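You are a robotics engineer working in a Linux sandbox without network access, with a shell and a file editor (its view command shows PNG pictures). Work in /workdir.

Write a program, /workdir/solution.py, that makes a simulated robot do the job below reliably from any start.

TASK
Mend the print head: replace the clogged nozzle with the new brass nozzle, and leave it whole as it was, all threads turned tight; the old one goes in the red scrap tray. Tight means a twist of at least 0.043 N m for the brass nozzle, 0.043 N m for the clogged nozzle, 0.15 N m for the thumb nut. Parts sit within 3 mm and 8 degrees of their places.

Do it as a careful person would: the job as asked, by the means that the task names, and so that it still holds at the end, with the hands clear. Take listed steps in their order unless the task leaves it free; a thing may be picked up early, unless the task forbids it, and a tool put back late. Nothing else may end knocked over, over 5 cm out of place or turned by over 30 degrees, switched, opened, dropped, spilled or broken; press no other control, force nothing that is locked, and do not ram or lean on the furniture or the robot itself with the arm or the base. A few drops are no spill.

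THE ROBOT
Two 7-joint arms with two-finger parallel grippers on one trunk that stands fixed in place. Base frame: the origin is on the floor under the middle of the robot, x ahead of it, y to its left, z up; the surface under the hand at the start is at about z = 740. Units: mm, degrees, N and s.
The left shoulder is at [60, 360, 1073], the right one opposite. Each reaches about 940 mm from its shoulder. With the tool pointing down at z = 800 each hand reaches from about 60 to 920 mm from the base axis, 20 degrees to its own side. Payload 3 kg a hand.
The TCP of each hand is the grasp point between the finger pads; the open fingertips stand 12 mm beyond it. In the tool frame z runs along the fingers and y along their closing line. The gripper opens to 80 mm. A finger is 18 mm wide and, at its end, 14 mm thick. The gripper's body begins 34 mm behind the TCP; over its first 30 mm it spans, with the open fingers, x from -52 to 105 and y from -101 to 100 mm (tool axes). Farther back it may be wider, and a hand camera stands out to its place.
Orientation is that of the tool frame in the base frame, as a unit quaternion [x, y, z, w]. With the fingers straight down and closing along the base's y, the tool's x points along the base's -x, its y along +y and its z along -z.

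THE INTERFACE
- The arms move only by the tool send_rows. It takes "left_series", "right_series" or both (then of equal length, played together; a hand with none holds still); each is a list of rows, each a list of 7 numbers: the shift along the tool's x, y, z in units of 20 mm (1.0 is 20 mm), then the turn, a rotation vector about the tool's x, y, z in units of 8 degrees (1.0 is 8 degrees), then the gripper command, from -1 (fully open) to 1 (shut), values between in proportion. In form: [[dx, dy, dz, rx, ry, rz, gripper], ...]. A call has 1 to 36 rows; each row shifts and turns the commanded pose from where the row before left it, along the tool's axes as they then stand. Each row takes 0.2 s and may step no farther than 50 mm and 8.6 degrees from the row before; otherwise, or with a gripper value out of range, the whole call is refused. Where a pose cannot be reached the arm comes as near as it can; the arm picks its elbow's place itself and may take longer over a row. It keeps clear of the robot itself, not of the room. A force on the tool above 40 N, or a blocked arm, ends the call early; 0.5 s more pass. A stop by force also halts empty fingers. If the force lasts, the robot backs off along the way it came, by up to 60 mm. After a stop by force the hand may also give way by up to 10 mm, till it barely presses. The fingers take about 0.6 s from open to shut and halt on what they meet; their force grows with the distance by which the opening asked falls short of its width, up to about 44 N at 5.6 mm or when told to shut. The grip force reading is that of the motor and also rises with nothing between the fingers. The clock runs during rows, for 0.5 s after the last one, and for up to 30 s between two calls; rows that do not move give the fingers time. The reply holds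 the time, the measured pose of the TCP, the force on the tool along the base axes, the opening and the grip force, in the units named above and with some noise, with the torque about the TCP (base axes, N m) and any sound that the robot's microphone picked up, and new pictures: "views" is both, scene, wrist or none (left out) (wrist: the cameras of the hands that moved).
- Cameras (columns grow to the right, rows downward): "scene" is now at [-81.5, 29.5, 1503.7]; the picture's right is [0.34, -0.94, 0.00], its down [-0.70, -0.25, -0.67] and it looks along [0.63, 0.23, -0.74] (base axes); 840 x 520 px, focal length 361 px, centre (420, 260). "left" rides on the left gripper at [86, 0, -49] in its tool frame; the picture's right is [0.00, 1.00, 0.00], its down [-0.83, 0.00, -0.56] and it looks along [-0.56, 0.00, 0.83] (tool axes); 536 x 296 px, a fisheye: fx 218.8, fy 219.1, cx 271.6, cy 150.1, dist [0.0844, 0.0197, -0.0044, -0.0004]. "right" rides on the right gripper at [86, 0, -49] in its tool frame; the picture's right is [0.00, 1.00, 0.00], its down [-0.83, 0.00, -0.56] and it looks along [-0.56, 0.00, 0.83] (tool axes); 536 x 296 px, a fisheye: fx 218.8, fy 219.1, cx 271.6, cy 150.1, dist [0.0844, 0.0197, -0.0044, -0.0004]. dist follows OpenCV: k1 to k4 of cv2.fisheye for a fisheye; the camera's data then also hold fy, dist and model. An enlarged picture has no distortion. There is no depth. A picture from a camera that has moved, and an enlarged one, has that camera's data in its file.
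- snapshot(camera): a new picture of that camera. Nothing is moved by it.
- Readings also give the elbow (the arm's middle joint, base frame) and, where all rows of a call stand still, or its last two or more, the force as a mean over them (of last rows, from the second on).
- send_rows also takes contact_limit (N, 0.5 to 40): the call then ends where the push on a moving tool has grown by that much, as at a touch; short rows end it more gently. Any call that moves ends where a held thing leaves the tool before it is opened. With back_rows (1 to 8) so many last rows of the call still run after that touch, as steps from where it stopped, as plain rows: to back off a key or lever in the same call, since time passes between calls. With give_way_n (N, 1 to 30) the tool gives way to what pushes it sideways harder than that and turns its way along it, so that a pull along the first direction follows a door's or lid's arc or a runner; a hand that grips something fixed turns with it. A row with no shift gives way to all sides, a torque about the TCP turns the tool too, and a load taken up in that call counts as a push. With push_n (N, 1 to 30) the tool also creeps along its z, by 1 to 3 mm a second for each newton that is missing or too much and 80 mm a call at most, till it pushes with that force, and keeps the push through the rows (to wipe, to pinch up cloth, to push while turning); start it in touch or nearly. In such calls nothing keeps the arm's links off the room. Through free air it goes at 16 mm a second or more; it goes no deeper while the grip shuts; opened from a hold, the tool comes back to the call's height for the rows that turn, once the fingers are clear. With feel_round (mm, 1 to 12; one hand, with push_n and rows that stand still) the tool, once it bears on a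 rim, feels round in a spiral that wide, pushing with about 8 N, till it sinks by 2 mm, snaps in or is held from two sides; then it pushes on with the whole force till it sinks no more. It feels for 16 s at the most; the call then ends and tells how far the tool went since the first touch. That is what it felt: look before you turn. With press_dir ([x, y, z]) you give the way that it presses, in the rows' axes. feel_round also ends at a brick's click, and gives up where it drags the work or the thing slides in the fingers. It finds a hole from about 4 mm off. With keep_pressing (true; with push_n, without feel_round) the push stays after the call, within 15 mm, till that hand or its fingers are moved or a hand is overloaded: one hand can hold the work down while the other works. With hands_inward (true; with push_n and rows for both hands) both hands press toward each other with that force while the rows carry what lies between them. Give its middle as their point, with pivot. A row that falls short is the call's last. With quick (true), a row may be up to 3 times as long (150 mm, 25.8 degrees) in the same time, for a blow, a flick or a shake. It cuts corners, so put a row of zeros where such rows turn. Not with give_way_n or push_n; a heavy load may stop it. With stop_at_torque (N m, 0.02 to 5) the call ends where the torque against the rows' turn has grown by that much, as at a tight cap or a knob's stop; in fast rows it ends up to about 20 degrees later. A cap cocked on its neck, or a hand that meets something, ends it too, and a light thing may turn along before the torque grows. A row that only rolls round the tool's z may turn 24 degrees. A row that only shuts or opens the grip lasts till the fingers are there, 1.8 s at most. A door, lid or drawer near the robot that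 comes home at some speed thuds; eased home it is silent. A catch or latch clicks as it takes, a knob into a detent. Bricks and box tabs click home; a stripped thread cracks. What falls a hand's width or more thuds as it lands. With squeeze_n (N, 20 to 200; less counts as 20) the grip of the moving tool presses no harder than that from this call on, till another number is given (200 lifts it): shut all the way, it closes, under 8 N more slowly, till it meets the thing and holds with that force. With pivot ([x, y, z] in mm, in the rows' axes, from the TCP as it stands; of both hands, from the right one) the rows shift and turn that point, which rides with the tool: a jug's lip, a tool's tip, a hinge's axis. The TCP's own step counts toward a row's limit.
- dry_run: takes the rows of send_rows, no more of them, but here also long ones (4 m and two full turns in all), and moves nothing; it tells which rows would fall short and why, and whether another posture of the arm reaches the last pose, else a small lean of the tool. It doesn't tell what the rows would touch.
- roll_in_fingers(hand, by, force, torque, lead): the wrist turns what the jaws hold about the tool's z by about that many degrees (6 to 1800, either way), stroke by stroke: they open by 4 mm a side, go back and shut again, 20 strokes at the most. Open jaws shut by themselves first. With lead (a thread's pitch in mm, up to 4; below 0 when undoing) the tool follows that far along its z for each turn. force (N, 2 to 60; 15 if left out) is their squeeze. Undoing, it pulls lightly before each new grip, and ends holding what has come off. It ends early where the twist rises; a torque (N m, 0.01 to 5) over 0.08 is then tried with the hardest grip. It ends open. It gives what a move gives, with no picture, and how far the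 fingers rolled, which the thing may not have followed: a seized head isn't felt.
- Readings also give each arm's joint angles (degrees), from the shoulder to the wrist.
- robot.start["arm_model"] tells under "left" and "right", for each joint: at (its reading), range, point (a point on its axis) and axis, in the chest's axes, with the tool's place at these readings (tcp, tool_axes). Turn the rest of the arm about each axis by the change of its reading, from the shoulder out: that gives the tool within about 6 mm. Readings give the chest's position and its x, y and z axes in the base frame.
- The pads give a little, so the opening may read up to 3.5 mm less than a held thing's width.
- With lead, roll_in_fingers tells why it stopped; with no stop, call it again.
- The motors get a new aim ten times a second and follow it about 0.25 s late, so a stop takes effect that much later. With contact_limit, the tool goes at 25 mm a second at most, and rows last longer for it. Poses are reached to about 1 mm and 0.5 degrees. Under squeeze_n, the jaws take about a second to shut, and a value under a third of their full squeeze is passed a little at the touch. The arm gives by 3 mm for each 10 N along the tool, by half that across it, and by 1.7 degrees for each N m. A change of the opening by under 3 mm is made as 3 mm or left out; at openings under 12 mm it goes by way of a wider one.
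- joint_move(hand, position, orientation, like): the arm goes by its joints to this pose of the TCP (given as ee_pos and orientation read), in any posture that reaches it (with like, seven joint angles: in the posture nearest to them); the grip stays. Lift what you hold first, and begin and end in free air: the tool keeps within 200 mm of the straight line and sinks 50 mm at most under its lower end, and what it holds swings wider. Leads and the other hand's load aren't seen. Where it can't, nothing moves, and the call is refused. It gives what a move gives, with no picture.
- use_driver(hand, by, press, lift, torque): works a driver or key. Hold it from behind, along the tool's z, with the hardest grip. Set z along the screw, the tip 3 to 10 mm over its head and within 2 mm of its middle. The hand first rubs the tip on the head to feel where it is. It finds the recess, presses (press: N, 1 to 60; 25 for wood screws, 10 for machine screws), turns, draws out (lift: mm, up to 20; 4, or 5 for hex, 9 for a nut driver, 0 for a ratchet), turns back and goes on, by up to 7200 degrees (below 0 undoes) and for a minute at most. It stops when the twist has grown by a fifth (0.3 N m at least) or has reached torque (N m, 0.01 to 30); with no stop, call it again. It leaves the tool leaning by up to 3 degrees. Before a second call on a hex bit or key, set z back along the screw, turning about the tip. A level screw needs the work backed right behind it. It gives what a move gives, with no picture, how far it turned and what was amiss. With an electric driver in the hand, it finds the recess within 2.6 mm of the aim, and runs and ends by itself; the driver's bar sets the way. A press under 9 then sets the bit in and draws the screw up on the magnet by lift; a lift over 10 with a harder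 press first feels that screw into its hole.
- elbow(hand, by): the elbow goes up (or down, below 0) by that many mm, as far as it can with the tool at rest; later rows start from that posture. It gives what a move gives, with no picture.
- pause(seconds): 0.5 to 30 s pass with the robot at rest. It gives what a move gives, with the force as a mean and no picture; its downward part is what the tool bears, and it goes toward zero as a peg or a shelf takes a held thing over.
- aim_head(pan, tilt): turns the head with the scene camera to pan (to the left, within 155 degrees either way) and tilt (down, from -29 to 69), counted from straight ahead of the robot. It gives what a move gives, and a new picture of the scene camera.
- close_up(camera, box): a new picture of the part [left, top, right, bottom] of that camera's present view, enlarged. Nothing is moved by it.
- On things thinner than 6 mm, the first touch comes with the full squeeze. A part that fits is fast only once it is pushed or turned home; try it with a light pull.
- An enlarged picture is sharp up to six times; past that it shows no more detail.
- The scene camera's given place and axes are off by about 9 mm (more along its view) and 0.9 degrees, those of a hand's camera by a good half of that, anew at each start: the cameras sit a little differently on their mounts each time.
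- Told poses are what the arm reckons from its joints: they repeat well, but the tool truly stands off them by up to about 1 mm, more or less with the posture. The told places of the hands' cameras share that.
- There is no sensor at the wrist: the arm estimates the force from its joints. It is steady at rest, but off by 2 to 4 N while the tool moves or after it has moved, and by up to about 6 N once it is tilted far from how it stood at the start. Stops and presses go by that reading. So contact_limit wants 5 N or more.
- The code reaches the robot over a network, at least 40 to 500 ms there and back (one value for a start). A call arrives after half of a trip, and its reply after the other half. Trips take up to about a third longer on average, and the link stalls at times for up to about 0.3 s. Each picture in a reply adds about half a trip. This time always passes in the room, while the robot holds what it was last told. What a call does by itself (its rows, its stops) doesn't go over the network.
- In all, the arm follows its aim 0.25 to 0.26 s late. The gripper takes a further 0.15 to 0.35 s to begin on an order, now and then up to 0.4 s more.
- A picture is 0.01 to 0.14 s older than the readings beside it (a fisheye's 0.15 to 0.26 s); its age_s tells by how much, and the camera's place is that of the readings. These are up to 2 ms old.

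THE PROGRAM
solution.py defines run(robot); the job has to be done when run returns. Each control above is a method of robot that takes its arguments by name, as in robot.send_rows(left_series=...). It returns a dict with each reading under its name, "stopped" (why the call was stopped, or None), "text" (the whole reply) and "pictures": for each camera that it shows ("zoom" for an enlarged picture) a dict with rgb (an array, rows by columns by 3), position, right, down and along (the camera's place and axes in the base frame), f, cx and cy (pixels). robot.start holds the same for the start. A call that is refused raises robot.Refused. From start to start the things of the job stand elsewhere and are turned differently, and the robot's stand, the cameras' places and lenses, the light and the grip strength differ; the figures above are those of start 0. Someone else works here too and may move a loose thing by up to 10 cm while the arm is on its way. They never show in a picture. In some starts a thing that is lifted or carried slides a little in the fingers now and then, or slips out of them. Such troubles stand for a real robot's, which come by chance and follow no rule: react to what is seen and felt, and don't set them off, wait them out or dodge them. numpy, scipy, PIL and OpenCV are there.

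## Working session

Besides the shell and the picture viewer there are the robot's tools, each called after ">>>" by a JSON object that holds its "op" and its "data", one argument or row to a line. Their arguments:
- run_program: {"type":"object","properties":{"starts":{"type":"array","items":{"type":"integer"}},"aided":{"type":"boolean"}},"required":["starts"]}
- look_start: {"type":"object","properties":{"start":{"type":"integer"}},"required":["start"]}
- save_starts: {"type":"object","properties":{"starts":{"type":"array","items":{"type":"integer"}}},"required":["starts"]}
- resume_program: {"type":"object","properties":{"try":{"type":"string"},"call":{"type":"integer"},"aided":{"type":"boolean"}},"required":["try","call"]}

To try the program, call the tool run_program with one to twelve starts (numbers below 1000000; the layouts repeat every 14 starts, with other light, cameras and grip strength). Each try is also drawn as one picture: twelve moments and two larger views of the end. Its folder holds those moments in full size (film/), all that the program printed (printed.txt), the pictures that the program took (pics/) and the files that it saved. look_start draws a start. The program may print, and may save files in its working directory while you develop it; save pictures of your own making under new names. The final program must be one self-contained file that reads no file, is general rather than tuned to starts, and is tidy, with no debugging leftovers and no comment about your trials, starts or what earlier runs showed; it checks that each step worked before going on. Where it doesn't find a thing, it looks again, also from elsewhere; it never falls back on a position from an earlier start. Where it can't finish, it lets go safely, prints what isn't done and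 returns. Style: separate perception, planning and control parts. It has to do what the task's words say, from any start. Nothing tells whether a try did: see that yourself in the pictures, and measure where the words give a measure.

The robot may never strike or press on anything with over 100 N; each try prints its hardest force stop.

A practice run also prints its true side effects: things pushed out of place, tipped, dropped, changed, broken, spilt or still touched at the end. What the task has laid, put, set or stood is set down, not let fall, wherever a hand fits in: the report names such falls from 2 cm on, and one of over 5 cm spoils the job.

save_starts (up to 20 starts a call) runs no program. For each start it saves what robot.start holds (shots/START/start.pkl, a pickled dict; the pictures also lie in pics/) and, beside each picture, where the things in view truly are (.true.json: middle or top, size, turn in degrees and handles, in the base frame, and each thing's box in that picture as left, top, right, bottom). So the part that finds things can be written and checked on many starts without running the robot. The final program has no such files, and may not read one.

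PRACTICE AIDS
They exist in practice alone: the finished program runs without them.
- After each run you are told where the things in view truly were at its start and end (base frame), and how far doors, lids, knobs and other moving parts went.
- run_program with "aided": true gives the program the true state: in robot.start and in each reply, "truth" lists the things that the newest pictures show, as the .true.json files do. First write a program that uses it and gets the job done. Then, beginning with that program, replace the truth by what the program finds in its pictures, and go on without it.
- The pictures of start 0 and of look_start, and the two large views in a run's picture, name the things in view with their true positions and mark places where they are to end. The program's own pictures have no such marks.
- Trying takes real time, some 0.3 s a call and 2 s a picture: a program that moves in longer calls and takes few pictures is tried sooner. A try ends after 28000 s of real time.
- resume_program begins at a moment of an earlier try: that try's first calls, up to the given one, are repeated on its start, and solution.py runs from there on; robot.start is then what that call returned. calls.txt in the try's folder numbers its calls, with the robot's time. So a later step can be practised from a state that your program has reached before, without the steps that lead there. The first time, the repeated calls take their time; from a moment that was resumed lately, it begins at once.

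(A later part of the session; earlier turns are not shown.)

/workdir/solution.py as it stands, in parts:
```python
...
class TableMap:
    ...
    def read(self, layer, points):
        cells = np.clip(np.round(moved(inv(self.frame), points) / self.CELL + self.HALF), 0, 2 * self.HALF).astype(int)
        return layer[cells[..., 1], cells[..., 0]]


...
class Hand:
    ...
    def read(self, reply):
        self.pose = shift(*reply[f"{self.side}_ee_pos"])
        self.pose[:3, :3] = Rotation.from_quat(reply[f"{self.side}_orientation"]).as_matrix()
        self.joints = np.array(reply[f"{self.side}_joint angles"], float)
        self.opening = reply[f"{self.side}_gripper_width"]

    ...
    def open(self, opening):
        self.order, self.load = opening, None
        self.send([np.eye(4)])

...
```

```bash
cd /workdir && cat build.sh && ./build.sh && wc -l src/*.py solution.py && python -c "import ast;ast.parse(open('solution.py').read())" && ls
```

```text
#!/bin/bash
cd /workdir
if [ "$1" = final ]; then cat src/[a-e]*.py > solution.py; else cat src/[a-e]*.py dev/debug.py $1 > solution.py; fi
python -m py_compile solution.py && wc -l solution.py; python -m pyflakes solution.py 2>/dev/null | head
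1886 solution.py
   238 src/a_head.py
   404 src/b_percep.py
   467 src/c_plan.py
   205 src/d_ctrl.py
   463 src/e_job.py
  1886 solution.py
  3663 total
__pycache__
build.sh
dev
pics
runs
shots
solution.py
src
start0
```

```bash
cd /workdir && cat src/e_job.py
```

```text
# ======================================================================================================================
# THE JOB
# ======================================================================================================================

ATTEMPTS = 6
PARTS = (NUT, DUCT, SOCK, OLD_NOZZLE)


class Job:
    def __init__(self, robot):
        self.robot, self.room = robot, Room(TABLE_HEIGHT)
        self.hands = [Hand(robot, side, self.room) for side in ("left", "right")]       # the one that mends comes first
        self.busy = None                                                                # the one that is out at the table
        self.pan, self.tilt = robot.start["head pan, tilt"]
        self.misfits = []                                                               # parts found to stand proud of their seats
        self.blocked = []                                                               # tool poses that the hand could not get down to

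    def steps(self):
        return [("find the print head", self.find_head), ("measure the print head", self.measure_head),
                ("find the tray and the brass nozzle", partial(self.recall, TRAY, NEW_NOZZLE)),
                *((f"take off the {kind.name}", partial(self.take_off, kind)) for kind in PARTS),
                *((f"fit the {kind.name}", partial(self.put_on, kind)) for kind in (NEW_NOZZLE, SOCK, DUCT, NUT)),
                ("check the clogged nozzle in the tray", self.check_tray)]

    def run(self):
        steps = self.steps()
        while steps and self.insist(steps[0][1]):
            steps.pop(0)
        self.insist(self.withdraw)
        print("Not done: " + "; ".join(name for name, _ in steps) if steps else "The print head is mended.")

    def insist(self, step):
        for attempt in range(ATTEMPTS):
            try:
                if attempt:
                    self.back_off()
                    self.take_stock()
                step()
                return True
            except (Setback, self.robot.Refused) as setback:
                print(f"Setback: {setback}")
        return False

    def back_off(self):
        hand = self.busy
        if hand and not hand.load and hand.order < 20:
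            hand.open(max(hand.opening + 12, 26))
        if hand and hand.pose[2, 3] < self.room.table + 200:
            hand.rise(35)

    def use(self, hand):
        """Make this hand the one at the table."""
        if self.busy not in (None, hand):
            self.park(self.busy)
        self.busy = hand
        if hand.mount is None:
            self.calibrate(hand)
        return hand

    def go(self, hand, options):
        option = hand.choose(options)
        if option:
            hand.travel(option)
        return option is not None

    def park(self, hand):
        self.go(hand, [Option(0, parking(hand.chain, self.pan), 80, 0)])

    def withdraw(self):
        if self.busy and self.busy.load:
            self.put_aside(self.busy)
        if self.busy:
            self.park(self.busy)

    # ---- finding things ----

    def find_head(self):
        for pan in self.pan + np.array((0, -35, 35, -70, 70)):
            self.pan = float(np.clip(pan, -120, 120))
            for hand in self.hands:
                self.park(hand)
            picture = self.robot.aim_head(pan=self.pan, tilt=self.tilt)["pictures"]["scene"]
            wide, level = View(picture), self.room.table + HEAD.middle[2]
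            for pixel in blobs(wide, HEAD, level, wide.hidden())[:3]:
                box = zoom_box(picture, moved(inv(wide.eye), wide.on_level(pixel, level)), 3.5)
                hits = search(View(self.robot.close_up(camera="scene", box=box)["pictures"]["zoom"]), HEAD, self.room.table, tries=2)
                if hits and hits[0][0] > 0.3:
                    self.set_head(hits[0][1])
                    self.find_leaflet(wide)
                    return
        raise Setback("the print head is not to be seen")

    def set_head(self, pose):
        self.room.table = pose[2, 3]
        self.room.places[HEAD] = shift(*at(pose)) @ turn(z=azimuth(pose[:3, 0]))
        self.room.places.update({kind: self.room.seat(kind) for kind in PARTS})

    def find_leaflet(self, view):
        """Where the leaflet stands. Until it is seen, all the space behind the print head is kept clear of."""
        room, head = self.room, self.room.places[HEAD]
        guess = room.places.setdefault(LEAFLET, head @ shift(y=-100) @ turn(z=-90))
        hits = search(view, LEAFLET, room.table, lambda point: length(point - at(head)) < 550)
        quality, pose = best([refine(view, LEAFLET, guess, reach=25), *hits])
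        if quality > SURE:
            room.places[LEAFLET] = pose

    def calibrate(self, hand):
        for lookout in LOOKOUTS:
            if self.go(hand, lookouts(self.room, hand.chain, *lookout)):
                hand.pad_view = hand.look(at(hand.pose), 1.8)
                mount, quality = calibrate_on_pads(hand.pad_view)
                if quality > 0.6:
                    hand.mount = mount
                    return
        raise Setback(f"the {hand.side} camera does not make out its fingers")

    def use_best_hand(self):
        self.hands.sort(key=lambda hand: effort(self.room, hand.chain, hand.joints))
        return self.use(self.hands[0])

    def measure_head(self):
        """Look at the print head from above, then from all round, which also gives the camera's mount exactly."""
        hand, room = self.use_best_hand(), self.room
        for lookout in LOOKOUTS:
            self.go(hand, lookouts(room, hand.chain, *lookout))
            quality, head = best(search(hand.look(moved(room.places[HEAD], (0, 0, 70)), 3), HEAD, room.table, tries=2))
            if quality > 0.3:
                break
        else:
            raise Setback("the hand's camera does not make out the print head")
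        self.set_head(head)
        self.look_over(hand)
        hand = self.use_best_hand()
        views = [hand.look(moved(room.seat(DUCT), DUCT.middle), 2.6)
                 for side in (170, 80, -10, -100) if self.go(hand, lookouts(room, hand.chain, CLOSE_OVER, side))]
        mount, head, nut_yaw, quality = calibrate_on_head(hand.pad_view, views, hand.mount, room.places[HEAD])
        if len(views) < 2 or quality < 0.5:
            raise Setback("the views of the print head do not agree")
        hand.mount = mount
        self.set_head(head)
        room.places[NUT] = room.seat(NUT) @ turn(z=nut_yaw)

    def look_over(self, hand):
        """See from the front where the table is bare, and where the leaflet and the holder stand."""
        room = self.room
        self.go(hand, lookouts(room, hand.chain, *LOOKOUTS[0]))
        view = hand.look(moved(room.places[HEAD], (0, 0, 55)), 1.5)
        room.map = TableMap(view, room.places[HEAD])
        self.find_leaflet(view)
        hits = search(view, HOLDER, room.table, room.is_about, room.screens(HOLDER))
        if hits and hits[0][0] > SURE:
            room.places[HOLDER] = hits[0][1]

    def recall(self, *kinds):
        """Get ready to work with some things: lay down any other, and look for those that have been lost."""
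        if self.busy.load not in (None, *kinds):
            self.put_aside(self.busy)
        for kind in kinds:
            if kind not in self.room.places and self.busy.load is not kind:
                self.find(kind)

    def take_stock(self):
        """See whether the loose things are still where they were; one that has been moved may be in the way."""
        if self.room.loose() and self.go(self.busy, lookouts(self.room, self.busy.chain, *LOOKOUTS[0])):
            for kind in self.room.loose():
                with suppress(Setback):
                    self.locate(self.busy, kind)

    def scan(self, hand, kind, point, zoom):
        """Whether a thing is on the table in a view round a point. Each likely spot gets a closer look."""
        room, hits = self.room, []
        others = room.screens(kind)
        view, level = hand.look(point, zoom), room.table + moved(kind.rests[0][0], kind.middle)[2]
        spots = [view.on_level(pixel, level) for pixel in blobs(view, kind, level, view.hidden(others))[:40]]
        for spot in [spot for spot in spots if room.is_about(spot)][:3]:
            if best(hits)[0] < 0.6:
                hits += search(hand.look_at(kind, spot), kind, room.floor_at(spot),
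                               lambda point: length(point - spot) < 15 + kind.radius, others, 2)
                hits = [hit for hit in hits if room.has_room_for(kind, hit[1])]
        quality, pose = best(hits)
        if quality > SURE:
            room.places[kind] = pose
        return quality > SURE

    def find(self, kind):
        """Look for a thing from one place after another."""
        hand, room = self.busy, self.room
        room.places.pop(kind, None)
        for lookout in LOOKOUTS:
            if not self.go(hand, lookouts(room, hand.chain, *lookout)):
                continue
            middle = moved(room.places[HEAD], (lookout[0][0], 0, 0))
            tiles = [(middle + 55 * UP, 1.5)] + [(middle + x * room.places[HEAD][:3, 0], 2.2) for x in (-230, 230)]
            if kind.seat is not None and self.look_at_seat(hand, kind) is not None:
                return
            if any(self.scan(hand, kind, *tile) for tile in tiles):
                return
        raise Setback(f"the {kind.name} is not to be seen")

    def look_at_seat(self, hand, kind):
        """How high above its seat a part is seen. Where it is not seen there, it counts as lost."""
        seat = self.room.seat(kind)
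        height, quality = on_seat(hand.look_at(kind, moved(seat, kind.middle)), kind, seat)
        self.room.places.pop(kind, None)
        if quality < SURE:
            return None
        self.room.places[kind] = seat @ shift(z=height)
        return height

    def inspect_seat(self, hand, kind):
        """The same, from other sides too if need be: a part does not show against a thing of its own colour."""
        height = self.look_at_seat(hand, kind)
        for side in (90, 0, 180):
            if height is None and self.go(hand, lookouts(self.room, hand.chain, CLOSE_OVER, side)):
                height = self.look_at_seat(hand, kind)
        return height

    def locate(self, hand, kind, again=True):
        """Look at a thing on the table; again if it is off the middle of the view, and for it if it is no longer there."""
        if kind not in self.room.places:
            return self.find(kind)
        room, pose = self.room, self.room.places[kind]
        middle, others = moved(pose, kind.middle), room.screens(kind)
        view = hand.look_at(kind, middle)
        hits = [refine(view, kind, pose, others=others, reach=4)]
        if best(hits)[0] < 0.7:
            hits += search(view, kind, room.table if kind is TRAY else room.floor_at(middle), room.is_about, others, 2)
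        hits = [(quality - 0.1 * (hit[:3, 2] @ pose[:3, 2] < -0.5), hit) for quality, hit in hits if room.has_room_for(kind, hit)]
        quality, pose = best(hits)
        if quality > SURE or quality > 0.6 * SURE and is_near(pose, room.places[kind], 3, 10):
            room.places[kind] = pose
            if again and length(moved(pose, kind.middle) - middle) > 20:
                self.locate(hand, kind, False)
        else:
            self.find(kind)

    # ---- handling things ----

    def approach(self, hand, plan, look):
        """Hover over the option that plan() gives; look() and plan anew while that changes. None if there is none."""
        option = plan()
        for _ in range(5):
            if option is None:
                return None
            hand.travel(option)
            look()
            option = plan()
            if option and is_near(hand.pose, option.hover, 6, 8) and (hand.load or abs(option.opening - hand.order) < 3):
                hand.settle(option.hover)
                return option
        raise Setback("the thing keeps changing its place")

    def descend(self, hand, kind, options):
        """Bring the open hand down to a thing on the table, by one of options(its pose). Returns that option, if any."""
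        def suits(option):
            tried = any(is_near(option.pose, pose, 5, 20) for pose in self.blocked)
            return not tried and self.room.is_clear(option.pose, jaw_balls(option.opening), [kind])

        def plan():
            return None if self.room.is_on_head(kind) else hand.choose(options(self.room.places[kind]), [kind], suits=suits)

        option = plan() and self.approach(self.use(hand), plan, partial(self.locate, hand, kind))
        if option:
            left = hand.lower(option.pose, 2)
            if left > 3.5:
                self.blocked.append(option.pose)
                raise Setback(f"the hand meets something on its way down to the {kind.name}")
            if left > 0.8:
                hand.rise(0.5)
        return option

    def pick(self, hand, kind, grips):
        """Take a thing from the table with one of the given grips. Returns whether the hand has such a grip."""
        option = self.descend(hand, kind, partial(grips, self.room, kind))
        if option:
            hand.close(kind, self.room.places[kind])
            hand.rise(option.rise)
        return option is not None

    def pick_anyhow(self, kind, hands):
        """Take a thing from the table with any grip of any of the hands. Returns the hand that has it, if one has."""
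        ways = itertools.product((any_grips, tight_grips), hands)
        return next((hand for grips, hand in ways if self.pick(hand, kind, grips)), None)

    def fetch(self, kind, hands):
        """Take a thing from the table, and make room for that if need be. Returns the hand that has it."""
        for _ in range(4):
            hand = self.pick_anyhow(kind, hands)
            if hand:
                return hand
            if any(self.pick_anyhow(other, hands) for other in self.room.neighbours(kind)):
                self.put_aside(self.busy, self.hands[0])
            elif not any(self.sweep(hand, kind) for hand in hands):
                break
        self.room.places.pop(kind, None)
        raise Setback(f"no hand can get at the {kind.name}")

    def sweep(self, hand, kind):
        """Push a thing out of a tight place. Returns whether the hand has such a stroke."""
        pose = self.room.places[kind]
        strokes, middle = sweeps(self.room, hand.chain, kind, pose), moved(pose, kind.middle)
        option = self.descend(hand, kind, lambda seen: strokes if length(moved(seen, kind.middle) - middle) < 4 else [])
        if option:
            hand.send(hand.steps([option.target], 2), contact_limit=2 * hand.TOUCH)
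            hand.rise(option.rise)
            self.room.places[kind] = shift(*0.8 * (at(option.target) - at(option.pose))) @ self.room.places[kind]
            self.locate(hand, kind)
        return option is not None

    def set_down(self, hand, plan, look=lambda: None):
        """Set the held thing down where plan() says. Returns whether there is such a place."""
        kind = hand.load
        option = self.approach(hand, plan, lambda: (hand.check_load(), look()))
        if option is None:
            return False
        if hand.lower(shift(z=-1.5) @ option.pose, 4) > 14:
            raise Setback(f"something is in the way of the {kind.name}")
        self.room.places[kind] = settled(self.room, kind, hand.pose @ hand.held)
        hand.open(min(80, max(option.opening, hand.opening + 10)))
        hand.rise(HOVER)
        return True

    def put_aside(self, hand, taker=None):
        """Set the held thing on the table; if a taker is named, best so that this hand gets a good grip on it there."""
        room, kind = self.room, hand.load

        def suits(option):
            return taker.choose(mounting_grips(room, kind, option.target)) is not None

        def plan():
            options = table_placings(room, kind, hand.held, (taker or hand).chain.shoulder)
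            return taker and hand.choose(options, suits=suits) or hand.choose(options)

        if not self.set_down(hand, plan):
            raise Setback(f"there is no room for the {kind.name}")

    def take_off(self, kind):
        """Take a part off the print head and put it away."""
        self.recall(kind)
        if self.room.is_on_head(kind):
            self.pull_off(self.use(self.hands[0]), kind)
        if kind is OLD_NOZZLE:
            self.scrap()
        elif self.busy.load:
            self.put_aside(self.busy)

    def hover_over_seat(self, hand, kind):
        """Bring the open hand over a part on the print head. Returns the option to grip it with."""
        pose = put_at(self.room.places[kind], at(self.room.seat(kind)))
        option = hand.choose(top_grips(self.room, kind, pose), PARTS + (NEW_NOZZLE,))
        if option is None:
            raise Setback(f"the {kind.name} is out of reach")
        hand.travel(option)
        return option

    def reach_down(self, hand, kind):
        option = self.hover_over_seat(hand, kind)
        hand.settle(option.hover)
        if hand.lower(option.pose, 1.5) > 2.5:
            raise Setback(f"the hand meets something on its way down to the {kind.name}")
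        hand.settle(option.pose)

    def pull_off(self, hand, kind):
        self.reach_down(hand, kind)
        grip = inv(hand.pose) @ self.room.seat(kind) @ shift(z=0.7 * kind.thread)
        if kind.thread and not hand.unscrew(moved(self.room.seat(kind), (0, 0, kind.grip))):
            raise Setback(f"the {kind.name} has not come off its thread")
        hand.close(kind, hand.pose @ grip)
        hand.rise(kind.entry + 12, 3)
        hand.check_load()

    def scrap(self):
        """Lay the clogged nozzle in the tray; by way of the table and the other hand if this one does not reach."""
        room = self.room
        self.recall(TRAY, OLD_NOZZLE)
        for _ in range(3):
            if not self.busy.load:
                if room.is_in_tray(moved(room.places[OLD_NOZZLE], OLD_NOZZLE.middle)):
                    return
                self.fetch(OLD_NOZZLE, sorted(self.hands, key=lambda hand: length(at(room.places[TRAY]) - hand.chain.shoulder)))
            hand = self.busy
            if not self.set_down(hand, lambda: hand.choose(tray_placings(room, OLD_NOZZLE, hand.held)), partial(self.locate, hand, TRAY)):
                self.put_aside(hand, self.hands[1 - self.hands.index(hand)])
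            self.locate(hand, OLD_NOZZLE)
        raise Setback("the clogged nozzle does not get to the tray")

    def put_on(self, kind):
        """Bring a part to its seat and make it fast."""
        room, hand = self.room, self.hands[0]
        self.recall(kind)
        for _ in range(4):
            if room.is_on_head(kind):
                break
            if (hand.load or not self.busy.load and self.pick(hand, kind, mounting_grips)) and self.seat(hand, kind):
                break
            carrier = self.busy if self.busy.load else self.fetch(kind, self.hands)
            self.put_aside(carrier, hand)
            self.locate(carrier, kind)
        else:
            raise Setback(f"the {kind.name} does not come to lie in a way that lets it be fitted")
        self.fasten(self.use(hand), kind)

    def seat(self, hand, kind):
        """Lower the held part onto its seat, or leave it at the start of its thread. Returns whether it has got there."""
        if not hand.check_load():
            return False
        option = self.approach(hand, lambda: hand.choose(seatings(self.room, kind, hand.held), PARTS + (NEW_NOZZLE,)), hand.check_load)
        if option is None:
            return False
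        hand.settle(shift(z=kind.entry - kind.thread + 3) @ option.pose, 0.4)
        if hand.lower(shift(z=-1) @ option.pose, 3, 2) > 4.5:
            hand.push(8, feel_round=4)
        miss = at(hand.pose) - at(option.pose)
        if miss[2] > 3.5 or length(miss[:2]) > 3.5:
            hand.rise(option.rise - miss[2])
            return False
        if kind.thread:
            hand.open(option.opening)
            self.room.places[kind] = option.target
            hand.rise(HOVER)
        return True

    def fasten(self, hand, kind):
        """Screw or press a part home, and see that it is."""
        room, seat, height = self.room, self.room.seat(kind), 0
        if not hand.load:
            self.hover_over_seat(hand, kind)
            height = self.inspect_seat(hand, kind)
            if height is None:
                raise Setback(f"the {kind.name} has not stayed on the print head")
            self.reach_down(hand, kind)
        if not kind.thread:
            if not hand.load:
                hand.close(kind, room.places[kind])
            hand.push(25 if kind is SOCK else 8)
            room.places[kind] = seat
        elif not hand.tighten(moved(seat, (0, 0, kind.grip)), min(height, kind.thread), kind.torque):
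            raise Setback(f"the {kind.name} has not come tight")
        if kind is NEW_NOZZLE:
            hand.nip_up()
        hand.open(max(hand.opening, 2 * kind.radius + 12))
        hand.rise(HOVER)
        height = self.inspect_seat(hand, kind)
        if height is None or height > 1.5:
            self.misfits.append(kind)
            if height and self.misfits.count(kind) == 2:
                self.pull_off(hand, kind)
            raise Setback(f"the {kind.name} is not down on its seat")

    def check_tray(self):
        room = self.room
        self.recall(TRAY, OLD_NOZZLE)
        if not self.busy.load:
            self.go(self.busy, lookouts(room, self.busy.chain, moved(inv(room.places[HEAD]), at(room.places[TRAY])) + (0, -20, 215), 90))
            for kind in (TRAY, OLD_NOZZLE):
                self.locate(self.busy, kind)
        self.scrap()


def run(robot):
    Job(robot).run()
```

```bash
cd /workdir && cat src/d_ctrl.py src/a_head.py
```

```text
# ======================================================================================================================
# CONTROL: one arm with its gripper and camera
# ======================================================================================================================

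class Setback(Exception):
    """A step has not worked. The job takes stock and tries it again."""


class Hand:
    STRIDE, SWING = 26.0, 7.0       # the longest row in free air
    TOUCH = 6.0                     # N, what counts as a touch
    TURNS = 16                      # more than any thread has

    def __init__(self, robot, side, room):
        self.robot, self.side, self.room = robot, side, room
        self.chain = Chain(robot.start, side)
        self.read(robot.start)
        self.lens = robot.start["pictures"][side]
        self.camera = inv(self.pose) @ camera_pose(self.lens)
        self.order = self.opening           # the opening asked for
        self.mount = self.pad_view = None   # the camera's error, once it is known, and the view that told it
        self.load = self.held = None        # what the hand holds, and that thing's pose in the tool's frame

    def read(self, reply):
        self.pose = shift(*reply[f"{self.side}_ee_pos"])
        self.pose[:3, :3] = Rotation.from_quat(reply[f"{self.side}_orientation"]).as_matrix()
        self.joints = np.array(reply[f"{self.side}_joint angles"], float)
        self.opening = reply[f"{self.side}_gripper_width"]

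    def send(self, steps, **options):
        """Play steps, which are poses in the tool's frame. Returns the last reply."""
        rows = [[*(at(step) / 20).tolist(), *(turn_of(step) / 8).tolist(), float(np.clip(1 - self.order / 40, -1, 1))]
                for step in steps]
        for first in range(0, len(rows), 36):
            reply = self.robot.send_rows(**{f"{self.side}_series": rows[first:first + 36]}, **options)
            self.read(reply)
            if self.load and (self.opening < 2 or "left the tool" in (reply["stopped"] or "")):
                kind, self.load = self.load, None
                raise Setback(f"the {kind.name} has slipped out of the fingers")
            if reply["stopped"]:
                break
        return reply

    def steps(self, poses, stride):
        """The steps through poses, with a halt at each corner, which the arm would otherwise cut."""
        steps, course = [], np.zeros(3)
        for first, last in zip([self.pose, *poses], poses):
            leg = at(last) - at(first)
            if length(leg) > 3:
                if length(course) and angle_between(leg, course) > 35:
                    steps.append(np.eye(4))
                course = leg
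            count = max(length(leg) / stride, length(turn_of(inv(first) @ last)) / self.SWING)
            stations = [between(first, last, share) for share in np.linspace(0, 1, 2 + int(count))]
            steps += [inv(a) @ b for a, b in zip(stations, stations[1:]) if not is_near(a, b, 0.02, 0.01)]
        return steps or [np.eye(4)]

    def follow(self, poses, stride=STRIDE):
        """Go through poses in free air."""
        stopped = self.send(self.steps(poses, stride))["stopped"]
        if stopped:
            raise Setback(f"the {self.side} arm was stopped: {stopped}")

    def settle(self, goal, within=0.7):
        """Get exactly to a pose nearby. The joints overshoot small steps, so these are made short."""
        for _ in range(4):
            if is_near(self.pose, goal, within, 0.3):
                return
            self.follow([between(self.pose, goal, 0.65) if is_near(self.pose, goal, 2, 1) else goal], 10)
        if not is_near(self.pose, goal, 2.5, 1.5):
            raise Setback(f"the {self.side} arm has not reached its pose")

    def choose(self, options, without=(), **wishes):
        return choose(self.room, self.chain, self.joints, options, without, **wishes)

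    def travel(self, option):
        """Go to the pose above an option, clear of things, and open the empty hand as the option needs."""
        if is_near(self.pose, option.hover, 2, 1) and (self.load or self.order == option.opening):
            return
        if not self.load:
            self.order = option.opening
        if abs(self.joints[2]) > (28 if option.joints[1] > 0 else 5) and not is_near(self.pose, option.hover, 30, 20):
            self.read(self.robot.elbow(hand=self.side, by=300))
        balls = travel_balls(max(self.order, self.opening), self.load, self.held)
        poses = route(self.room, self.chain, self.pose, self.joints, option.hover, option.joints, balls)
        if poses:
            self.follow(poses)
        if not poses or not is_near(self.pose, option.hover, 10, 3):
            self.swing_over(option)
        self.settle(option.hover, 1.0)
        self.send([np.eye(4)] * 2)

    def swing_over(self, option):
        """Change the arm's posture by its joints, high above the things and drawn back from them."""
        def aloft(pose):
            outward = at(pose) - self.chain.shoulder
            place = self.chain.shoulder + min(length(outward[:2]), 480) * heading(azimuth(outward))
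            return put_at(pose, np.r_[place[:2], self.room.table + 300])

        def climbed(pose):
            return shift(z=max(0, self.room.table + 170 - pose[2, 3])) @ pose

        self.follow([climbed(self.pose), aloft(self.pose)])
        goal = aloft(option.hover)
        like = self.chain.solve([goal], [option.joints])[0][0]
        self.read(self.robot.joint_move(hand=self.side, position=at(goal).tolist(), like=like.tolist(),
                                        orientation=Rotation.from_matrix(goal[:3, :3]).as_quat().tolist()))
        self.follow([climbed(option.hover), option.hover])

    def rise(self, height, stride=6):
        self.follow([shift(z=height) @ self.pose], stride)

    def lower(self, goal, slack, stride=4):
        """Go to a pose below, slowly at the end, or as far as a touch allows. Returns the height left to go.

        The force reading jumps as the arm starts to move, so a touch more than slack above the goal is felt for twice."""
        touched = np.inf
        for _ in range(8):
            left = self.pose[2, 3] - goal[2, 3]
            station, pace = (shift(z=5) @ goal, stride) if left > 6.5 else (goal, 1.2)
            stopped = self.send(self.steps([station], pace), contact_limit=self.TOUCH)["stopped"]
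            left = self.pose[2, 3] - goal[2, 3]
            if stopped and (left < slack or left > touched - 1.5) or not stopped and station is goal:
                break
            touched = left if stopped else np.inf
        return left

    def push(self, force, **options):
        """Press straight down for a moment, then ease off."""
        down = (self.pose[:3, :3].T @ -UP).tolist()
        self.send([np.eye(4)] * 8, push_n=force, press_dir=down, **options)
        self.send([np.eye(4)] * 6, push_n=1, press_dir=down)

    def open(self, opening):
        self.order, self.load = opening, None
        self.send([np.eye(4)])

    def close(self, kind, pose):
        """Shut the jaws on a thing that is at the given pose."""
        self.order = 0
        self.send([np.eye(4)], squeeze_n=kind.squeeze)
        if self.opening < 2:
            raise Setback(f"the jaws have missed the {kind.name}")
        self.take(kind, pose)

    def take(self, kind, pose):
        held = inv(self.pose) @ pose
        self.load, self.held = kind, shift(y=-moved(held, kind.middle)[1]) @ held
        self.room.places.pop(kind, None)

    def roll(self, way, place, **options):
        """Turn what is between the jaws along its thread by one turn, in (1) or out (-1). Returns why that stopped, if it did.

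        The wrist is first wound back and centred over the place, so that the strokes need no swing of the elbow."""
        angle = self.chain.roll_to_start(self.joints, way)
        count = int(abs(angle) / 15)
        if count:
            self.send([np.eye(4)] + [turn(z=15 * np.sign(angle))] * count)
        self.settle(pointing(place, azimuth(self.pose[:3, 0])), 1.0)
        reply = self.robot.roll_in_fingers(hand=self.side, by=360 * way, lead=PITCH * way, force=26, **options)
        self.read(reply)
        return reply["stopped"] or ""

    def unscrew(self, place):
        """Undo the part between the open jaws. Returns whether it has come off, and is in the jaws."""
        for _ in range(self.TURNS):
            stopped = self.roll(-1, place)
            if stopped:
                return "come off" in stopped and "still held" in stopped
        return False

    def tighten(self, place, height, torque):
        """Screw in the part between the open jaws from a height. Returns whether it has stood the torque, twice in a row."""
        stood = False
        for count in range(self.TURNS):
            stopped = self.roll(1, place + UP * max(height - count * PITCH, 0.7), torque=torque)
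            if stopped and (stood or "rose to the torque" not in stopped):
                return "rose to the torque" in stopped
            stood = bool(stopped)
        return False

    def nip_up(self):
        """Twist a small tight part till the fingers slip on it, since a new grip may have eased it by a few degrees."""
        opening, self.order = self.order, 0
        self.send([np.eye(4)], squeeze_n=30)
        self.send([turn(z=3)] * 10 + [np.eye(4)] * 2)
        self.open(opening)

    def look(self, point, zoom):
        box = zoom_box(self.lens, moved(inv(self.pose @ self.camera), point), zoom)
        picture = self.robot.close_up(camera=self.side, box=box)["pictures"]["zoom"]
        return View(picture, self.pose, self.opening, np.zeros(6) if self.mount is None else self.mount)

    def look_at(self, kind, point):
        """A view of a point, enlarged to suit the thing that is expected there."""
        distance = length(point - at(self.pose @ self.camera))
        return self.look(point, float(np.clip(2.5 * distance / (90 + 1.9 * kind.radius), 1.5, 6)))

    def check_load(self):
        """See how the held thing sits in the fingers. Returns whether it is known well enough to be fitted."""
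        view = self.look_at(self.load, moved(self.pose @ self.held, self.load.middle))
        self.held, firm = in_hand(view, self.load, self.held)
        return firm
"""Replace the clogged nozzle of the print head and put the head together again.

Lengths are in mm and angles in degrees. A pose is a 4 x 4 matrix, in the base frame unless said otherwise.
The file has five parts: geometry, perception, planning, control, and the job itself.
"""
import itertools
from contextlib import suppress
from dataclasses import dataclass, field, replace
from functools import lru_cache, partial

import cv2
import numpy as np
from scipy.spatial.transform import Rotation

# ======================================================================================================================
# GEOMETRY: poses, and the shapes of the things
# ======================================================================================================================

UP = np.array([0.0, 0.0, 1.0])
TABLE_HEIGHT = 740.0        # roughly; it is measured at the print head
inv = np.linalg.inv


def shift(x=0.0, y=0.0, z=0.0):
    pose = np.eye(4)
    pose[:3, 3] = x, y, z
    return pose


def turn(x=0.0, y=0.0, z=0.0):
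    """The pose of a rotation vector."""
    pose = np.eye(4)
    pose[:3, :3] = cv2.Rodrigues(np.radians([float(x), float(y), float(z)]))[0]
    return pose


def turn_of(pose):
    return Rotation.from_matrix(pose[:3, :3]).as_rotvec(degrees=True)


def nudge(step):
    """The pose of three shifts and three turns."""
    return shift(*step[:3]) @ turn(*step[3:6])


def moved(pose, points):
    return np.asarray(points, float) @ pose[:3, :3].T + pose[:3, 3]


def at(pose):
    return pose[:3, 3].copy()


def put_at(pose, position):
    return shift(*(position - at(pose))) @ pose


def length(vector):
    return float(np.linalg.norm(vector))


def azimuth(vector):
    return float(np.degrees(np.arctan2(vector[1], vector[0])))


def heading(angle):
    return np.array([np.cos(np.radians(angle)), np.sin(np.radians(angle)), 0.0])


def angle_between(a, b):
    return float(np.degrees(np.arccos(np.clip(a @ b / length(a) / length(b), -1, 1))))


def is_near(first, last, distance, angle):
    return length(at(first) - at(last)) < distance and length(turn_of(inv(first) @ last)) < angle


def disc(radius, z, x=0.0, y=0.0, corners=40):
    angles = np.linspace(0, 2 * np.pi, corners, endpoint=False)
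    return np.c_[x + radius * np.cos(angles), y + radius * np.sin(angles), np.full(corners, float(z))]


def drum(radius, bottom, top, x=0.0, y=0.0):
    return np.vstack([disc(radius, bottom, x, y), disc(radius, top, x, y)])


def box(xs, ys, zs):
    return np.array(list(itertools.product(xs, ys, zs)), float)


@dataclass
class Colour:
    """A colour, in terms of the logarithms of red, green and blue."""
    cue: tuple                  # weights whose sum is higher on this colour than beside it
    redness: tuple = (-9, 9)    # the range of red less green
    yellowness: tuple = (-9, 9)     # of green less blue
    brightness: tuple = (0, 9)      # of green
    mirrors: bool = False           # whether it has no colour of its own but that of what is near it

    def covers(self, tones):
        red, green, blue = np.moveaxis(tones, -1, 0)
        tests = ((red - green, self.redness), (green - blue, self.yellowness), (green, self.brightness))
        return np.all([(value > low) & (value < high) for value, (low, high) in tests], axis=0)


TEAL = Colour((-0.7, 0.7, 0), redness=(-9, -0.1), yellowness=(-0.15, 0.4))
RED = Colour((0.45, -0.9, 0.45), redness=(0.6, 9))
BLUE = Colour((-0.7, 0, 0.7), redness=(-9, 0.05), yellowness=(-9, -0.15))
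ORANGE = Colour((0.8, -0.2, -0.6), redness=(0.33, 0.9), yellowness=(0.4, 9))
BRASS = Colour((0, 1, -1), redness=(0.1, 0.7), yellowness=(0.6, 9))
GREY = Colour((-0.7, -0.3, 1), redness=(-0.15, 0.3), yellowness=(-0.15, 0.3))
STEEL = Colour((-0.9, -0.3, 1.5), mirrors=True)
WHITE = Colour((-0.4, 0, 0.8), redness=(-0.15, 0.2), yellowness=(-0.15, 0.24), brightness=(4.7, 9))
DARK = Colour((-0.33, -0.34, -0.33), redness=(-0.2, 0.6), brightness=(0, 4.15))
HOLE = Colour((0.45, -1.05, 0.4))       # whatever shows through a hole in teal
WOOD = Colour((0, 1.3, -1), redness=(-0.06, 0.45), yellowness=(0.12, 0.75), brightness=(4.0, 9))


@dataclass
class Patch:
    """A region of one colour: a union of convex pieces, each given by its corners."""
    colour: Colour
    pieces: list
    facing: int = 0     # +1 or -1 for a flat mark that shows only from above or from below


@dataclass(eq=False)
class Kind:
    """A thing's look, and how it rests on the table. Its z axis points up when it is in use."""
    name: str
    shape: list                 # patches, those in front first; the first one's colour is what catches the eye
    middle: tuple               # the middle of that colour, and where the jaws take the thing
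    radius: float               # about the radius of that colour, and half of what the jaws take
    rests: list                 # (pose at the table's origin, the yaws that look different)
    solids: list = None         # boxes (pose, xs, ys, zs) to keep clear of; the bounding box if left out
    spins: tuple = (0,)         # the turns about its axis that look different and do not matter
    seat: np.ndarray = None     # its pose on the print head
    grip: float = 0.0           # the TCP's height in its frame, for a grip from above
    squeeze: float = 200.0      # N
    entry: float = 0.0          # how far above its seat it is clear of what it sits on
    thread: float = 0.0         # how far above its seat the thread starts
    torque: float = 0.0         # N m, to tighten it with
    corners: np.ndarray = field(init=False)

    def __post_init__(self):
        self.corners = np.vstack([piece for patch in self.shape for piece in patch.pieces])
        if self.solids is None:
            self.solids = [(np.eye(4), *np.c_[self.corners.min(axis=0), self.corners.max(axis=0)])]


ANY_YAW, ONE_YAW = range(0, 360, 15), (0,)
PITCH = 0.8


def lying(radius, middle):
    """A round part on its side, its top toward x."""
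    return shift(z=radius) @ turn(y=90) @ shift(z=-middle)


def overturned(height):
    return shift(z=height) @ turn(x=180)


def upright_boxes(*spans):
    return [(np.eye(4), *span) for span in spans]


def nozzle_kind(name, colour):
    head = [drum(6.4, 20.1, 28.9), np.vstack([drum(3.05, 28.9, 32.7), disc(0.7, 37)])]
    return Kind(name, [Patch(colour, head), Patch(STEEL, [drum(2.2, 0, 20.1)])], (0, 0, 24.5), 6.5,
                [(lying(6.5, 24.5), ANY_YAW)], seat=shift(z=80), grip=35.3, entry=20, thread=6, torque=0.06)


NOZZLES = NEW_NOZZLE, OLD_NOZZLE = nozzle_kind("brass nozzle", BRASS), nozzle_kind("clogged nozzle", DARK)
NUT = Kind("thumb nut",
           [Patch(RED, [drum(11.4, 6.8, 17.1), drum(7.1, 0, 6.8),
                        *(drum(4.27, 6.8, 17.1, *8.36 * heading(a)[:2])[::2] for a in range(0, 360, 45))]),
            Patch(Colour((-0.5, 1, -0.5)), [disc(4.7, 17.1)], 1), Patch(DARK, [disc(2.75, 17.1)], 1),
            Patch(DARK, [disc(2.75, 0)], -1)],
           (0, 0, 11.7), 12.7,
           [(np.eye(4), (0, 15, 30)), (overturned(17.1), (0, 15, 30)), (lying(12, 11.7) @ turn(z=22.5), ANY_YAW)],
           spins=(0, 15, -15), seat=shift(48, 0, 103.9), grip=23.8, entry=10.5, thread=5, torque=0.23)
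SOCK = Kind("silicone sock",
            [Patch(BLUE, [np.vstack([drum(11, 0, 22.8), disc(10.4, 23.4)])]),
             Patch(DARK, [disc(4.0, 23.4)], 1), Patch(DARK, [disc(7.7, 0.8)], -1)],
            (0, 0, 11.7), 11, [(np.eye(4), ONE_YAW), (overturned(23.4), ONE_YAW), (lying(11, 11.7), ANY_YAW)],
            seat=shift(z=88.4), grip=21.6, squeeze=20, entry=29)
DUCT = Kind("fan duct",
            [Patch(TEAL, [np.vstack([drum(24.75, 0, 15.9), disc(24.25, 16.5)]),
                          drum(9.5, 0, 14.25, x=-42), box((-42, 0), (-8.2, 8.2), (0, 13.4)),
                          drum(9.9, 0, 5.7, x=48), box((0, 48), (-7.5, 7.5), (0, 5.7))]),
             Patch(HOLE, [disc(7.8, 16.5)], 1), Patch(DARK, [disc(3.2, 14.25, x=-42)], 1), Patch(HOLE, [disc(12, 0)], -1)],
            (0, 0, 8), 25, [(np.eye(4), ANY_YAW), (overturned(16.5), ANY_YAW)],
            upright_boxes(((-24, 24), (-24, 24), (0, 16.5)), ((-52, 0), (-10, 10), (0, 14.3)), ((0, 58), (-10, 10), (0, 6))),
            seat=shift(z=98), grip=15.5, entry=19)
TRAY_FLOOR = 4.0
TRAY = Kind("red scrap tray",
            [Patch(RED, [np.vstack([disc(5, z, a * x, b * y, 16) for a in (-1, 1) for b in (-1, 1)
                                    for x, y, z in ((50.4, 35.5, 0), (54.6, 39.6, 23))])])],
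            (0, 0, 12), 48, [(np.eye(4), range(0, 180, 10))],
            upright_boxes(*(((-60, 60), ys, (0, 23)) for ys in ((-45, -39), (39, 45))),
                          *((xs, (-45, 45), (0, 23)) for xs in ((-60, -54), (54, 60)))))
HOLDER = Kind("holder", [Patch(GREY, [drum(14, 0, 24), box((-29, 29), (-7.5, 7.5), (0, 4))])],
              (0, 0, 12), 15, [(np.eye(4), range(0, 180, 15))],
              upright_boxes(((-14, 14), (-14, 14), (0, 25)), ((-29, 29), (-8, 8), (0, 8))))
LEAFLET = Kind("leaflet", [Patch(WHITE, [np.array([(x, y, z) for x, z in ((0, 0), (137, 264)) for y in (-210, 210)], float)])],
               (68, 0, 132), 140, [(np.eye(4), range(-88, 89, 8))], [(turn(y=27), (-5, 150), (-218, 218), (0, 302))])

# The print head's frame lies on the table under the nozzle; x runs toward the stud and y toward the fan.
HEAD = Kind("print head",
            [Patch(TEAL, [moved(DUCT.seat, piece) for piece in DUCT.shape[0].pieces]),
             Patch(RED, [drum(12, 110, 121, x=48)]),
             Patch(ORANGE, [box((-65.5, 65.5), (-33, 33), (0, 4)), box((-80, 80), (-7, 7), (0, 4))])],
            (0, 0, 108), 24, [(np.eye(4), range(0, 360, 5))],
            upright_boxes(((-66, 66), (-33, 33), (0, 4)), ((-80, 80), (-7, 7), (0, 8)),         # base plate
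                          ((-52, 52), (-29, 29), (0, 17)), ((-57, 57), (-21, 21), (0, 48)),     # cradle, body
                          ((-12, 12), (-12, 12), (48, 89)), ((-7, 7), (-7, 7), (88, 100)),      # hot end
                          ((-16, 16), (0, 26), (46, 78)),                                       # fan
                          ((-63, -21), (-8, 8), (48, 82)), ((-57, -27), (-8, 8), (82, 98)),     # blower
                          ((-45, -39), (-3, 3), (98, 106)),                                     # pin
                          ((40, 56), (-8, 8), (48, 98)), ((45, 51), (-3, 3), (98, 114))))       # post, stud

CAMERA_ON_TOOL = np.array([85.9, 0.0, -48.2])
FINGERTIP, FINGER_THICKNESS = 12.0, 14.0


def pad_pieces(opening):
    """The two black finger pads, in the tool's frame."""
    profile = ((9.4, -5.7, 8.9), (9.4, 8.6, 8.9), (5.5, 11.5, 8.9), (-5.5, 11.5, 8.9), (-9, 8.6, 8.9), (-9, -5.7, 8))
    return [np.array([(x, side * (opening / 2 + y), z) for x, z, back in profile for y in (0.2, back)])
            for side in (-1, 1)]


def hand_pieces(opening):
    """All that the hand's camera sees of its own hand, in the tool's frame."""
    fingers = [np.vstack([box((-11, 11), side * (opening / 2 + np.array(ys)), (z,)) for ys, z in levels])
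               for side in (-1, 1) for levels in ((((8, 15), 9), ((8, 15), -6)), (((8, 18), -6), ((8, 28), -34)))]
    return [*pad_pieces(opening), *fingers, box((-22, 22), (-101, 101), (-50, -34))]
```

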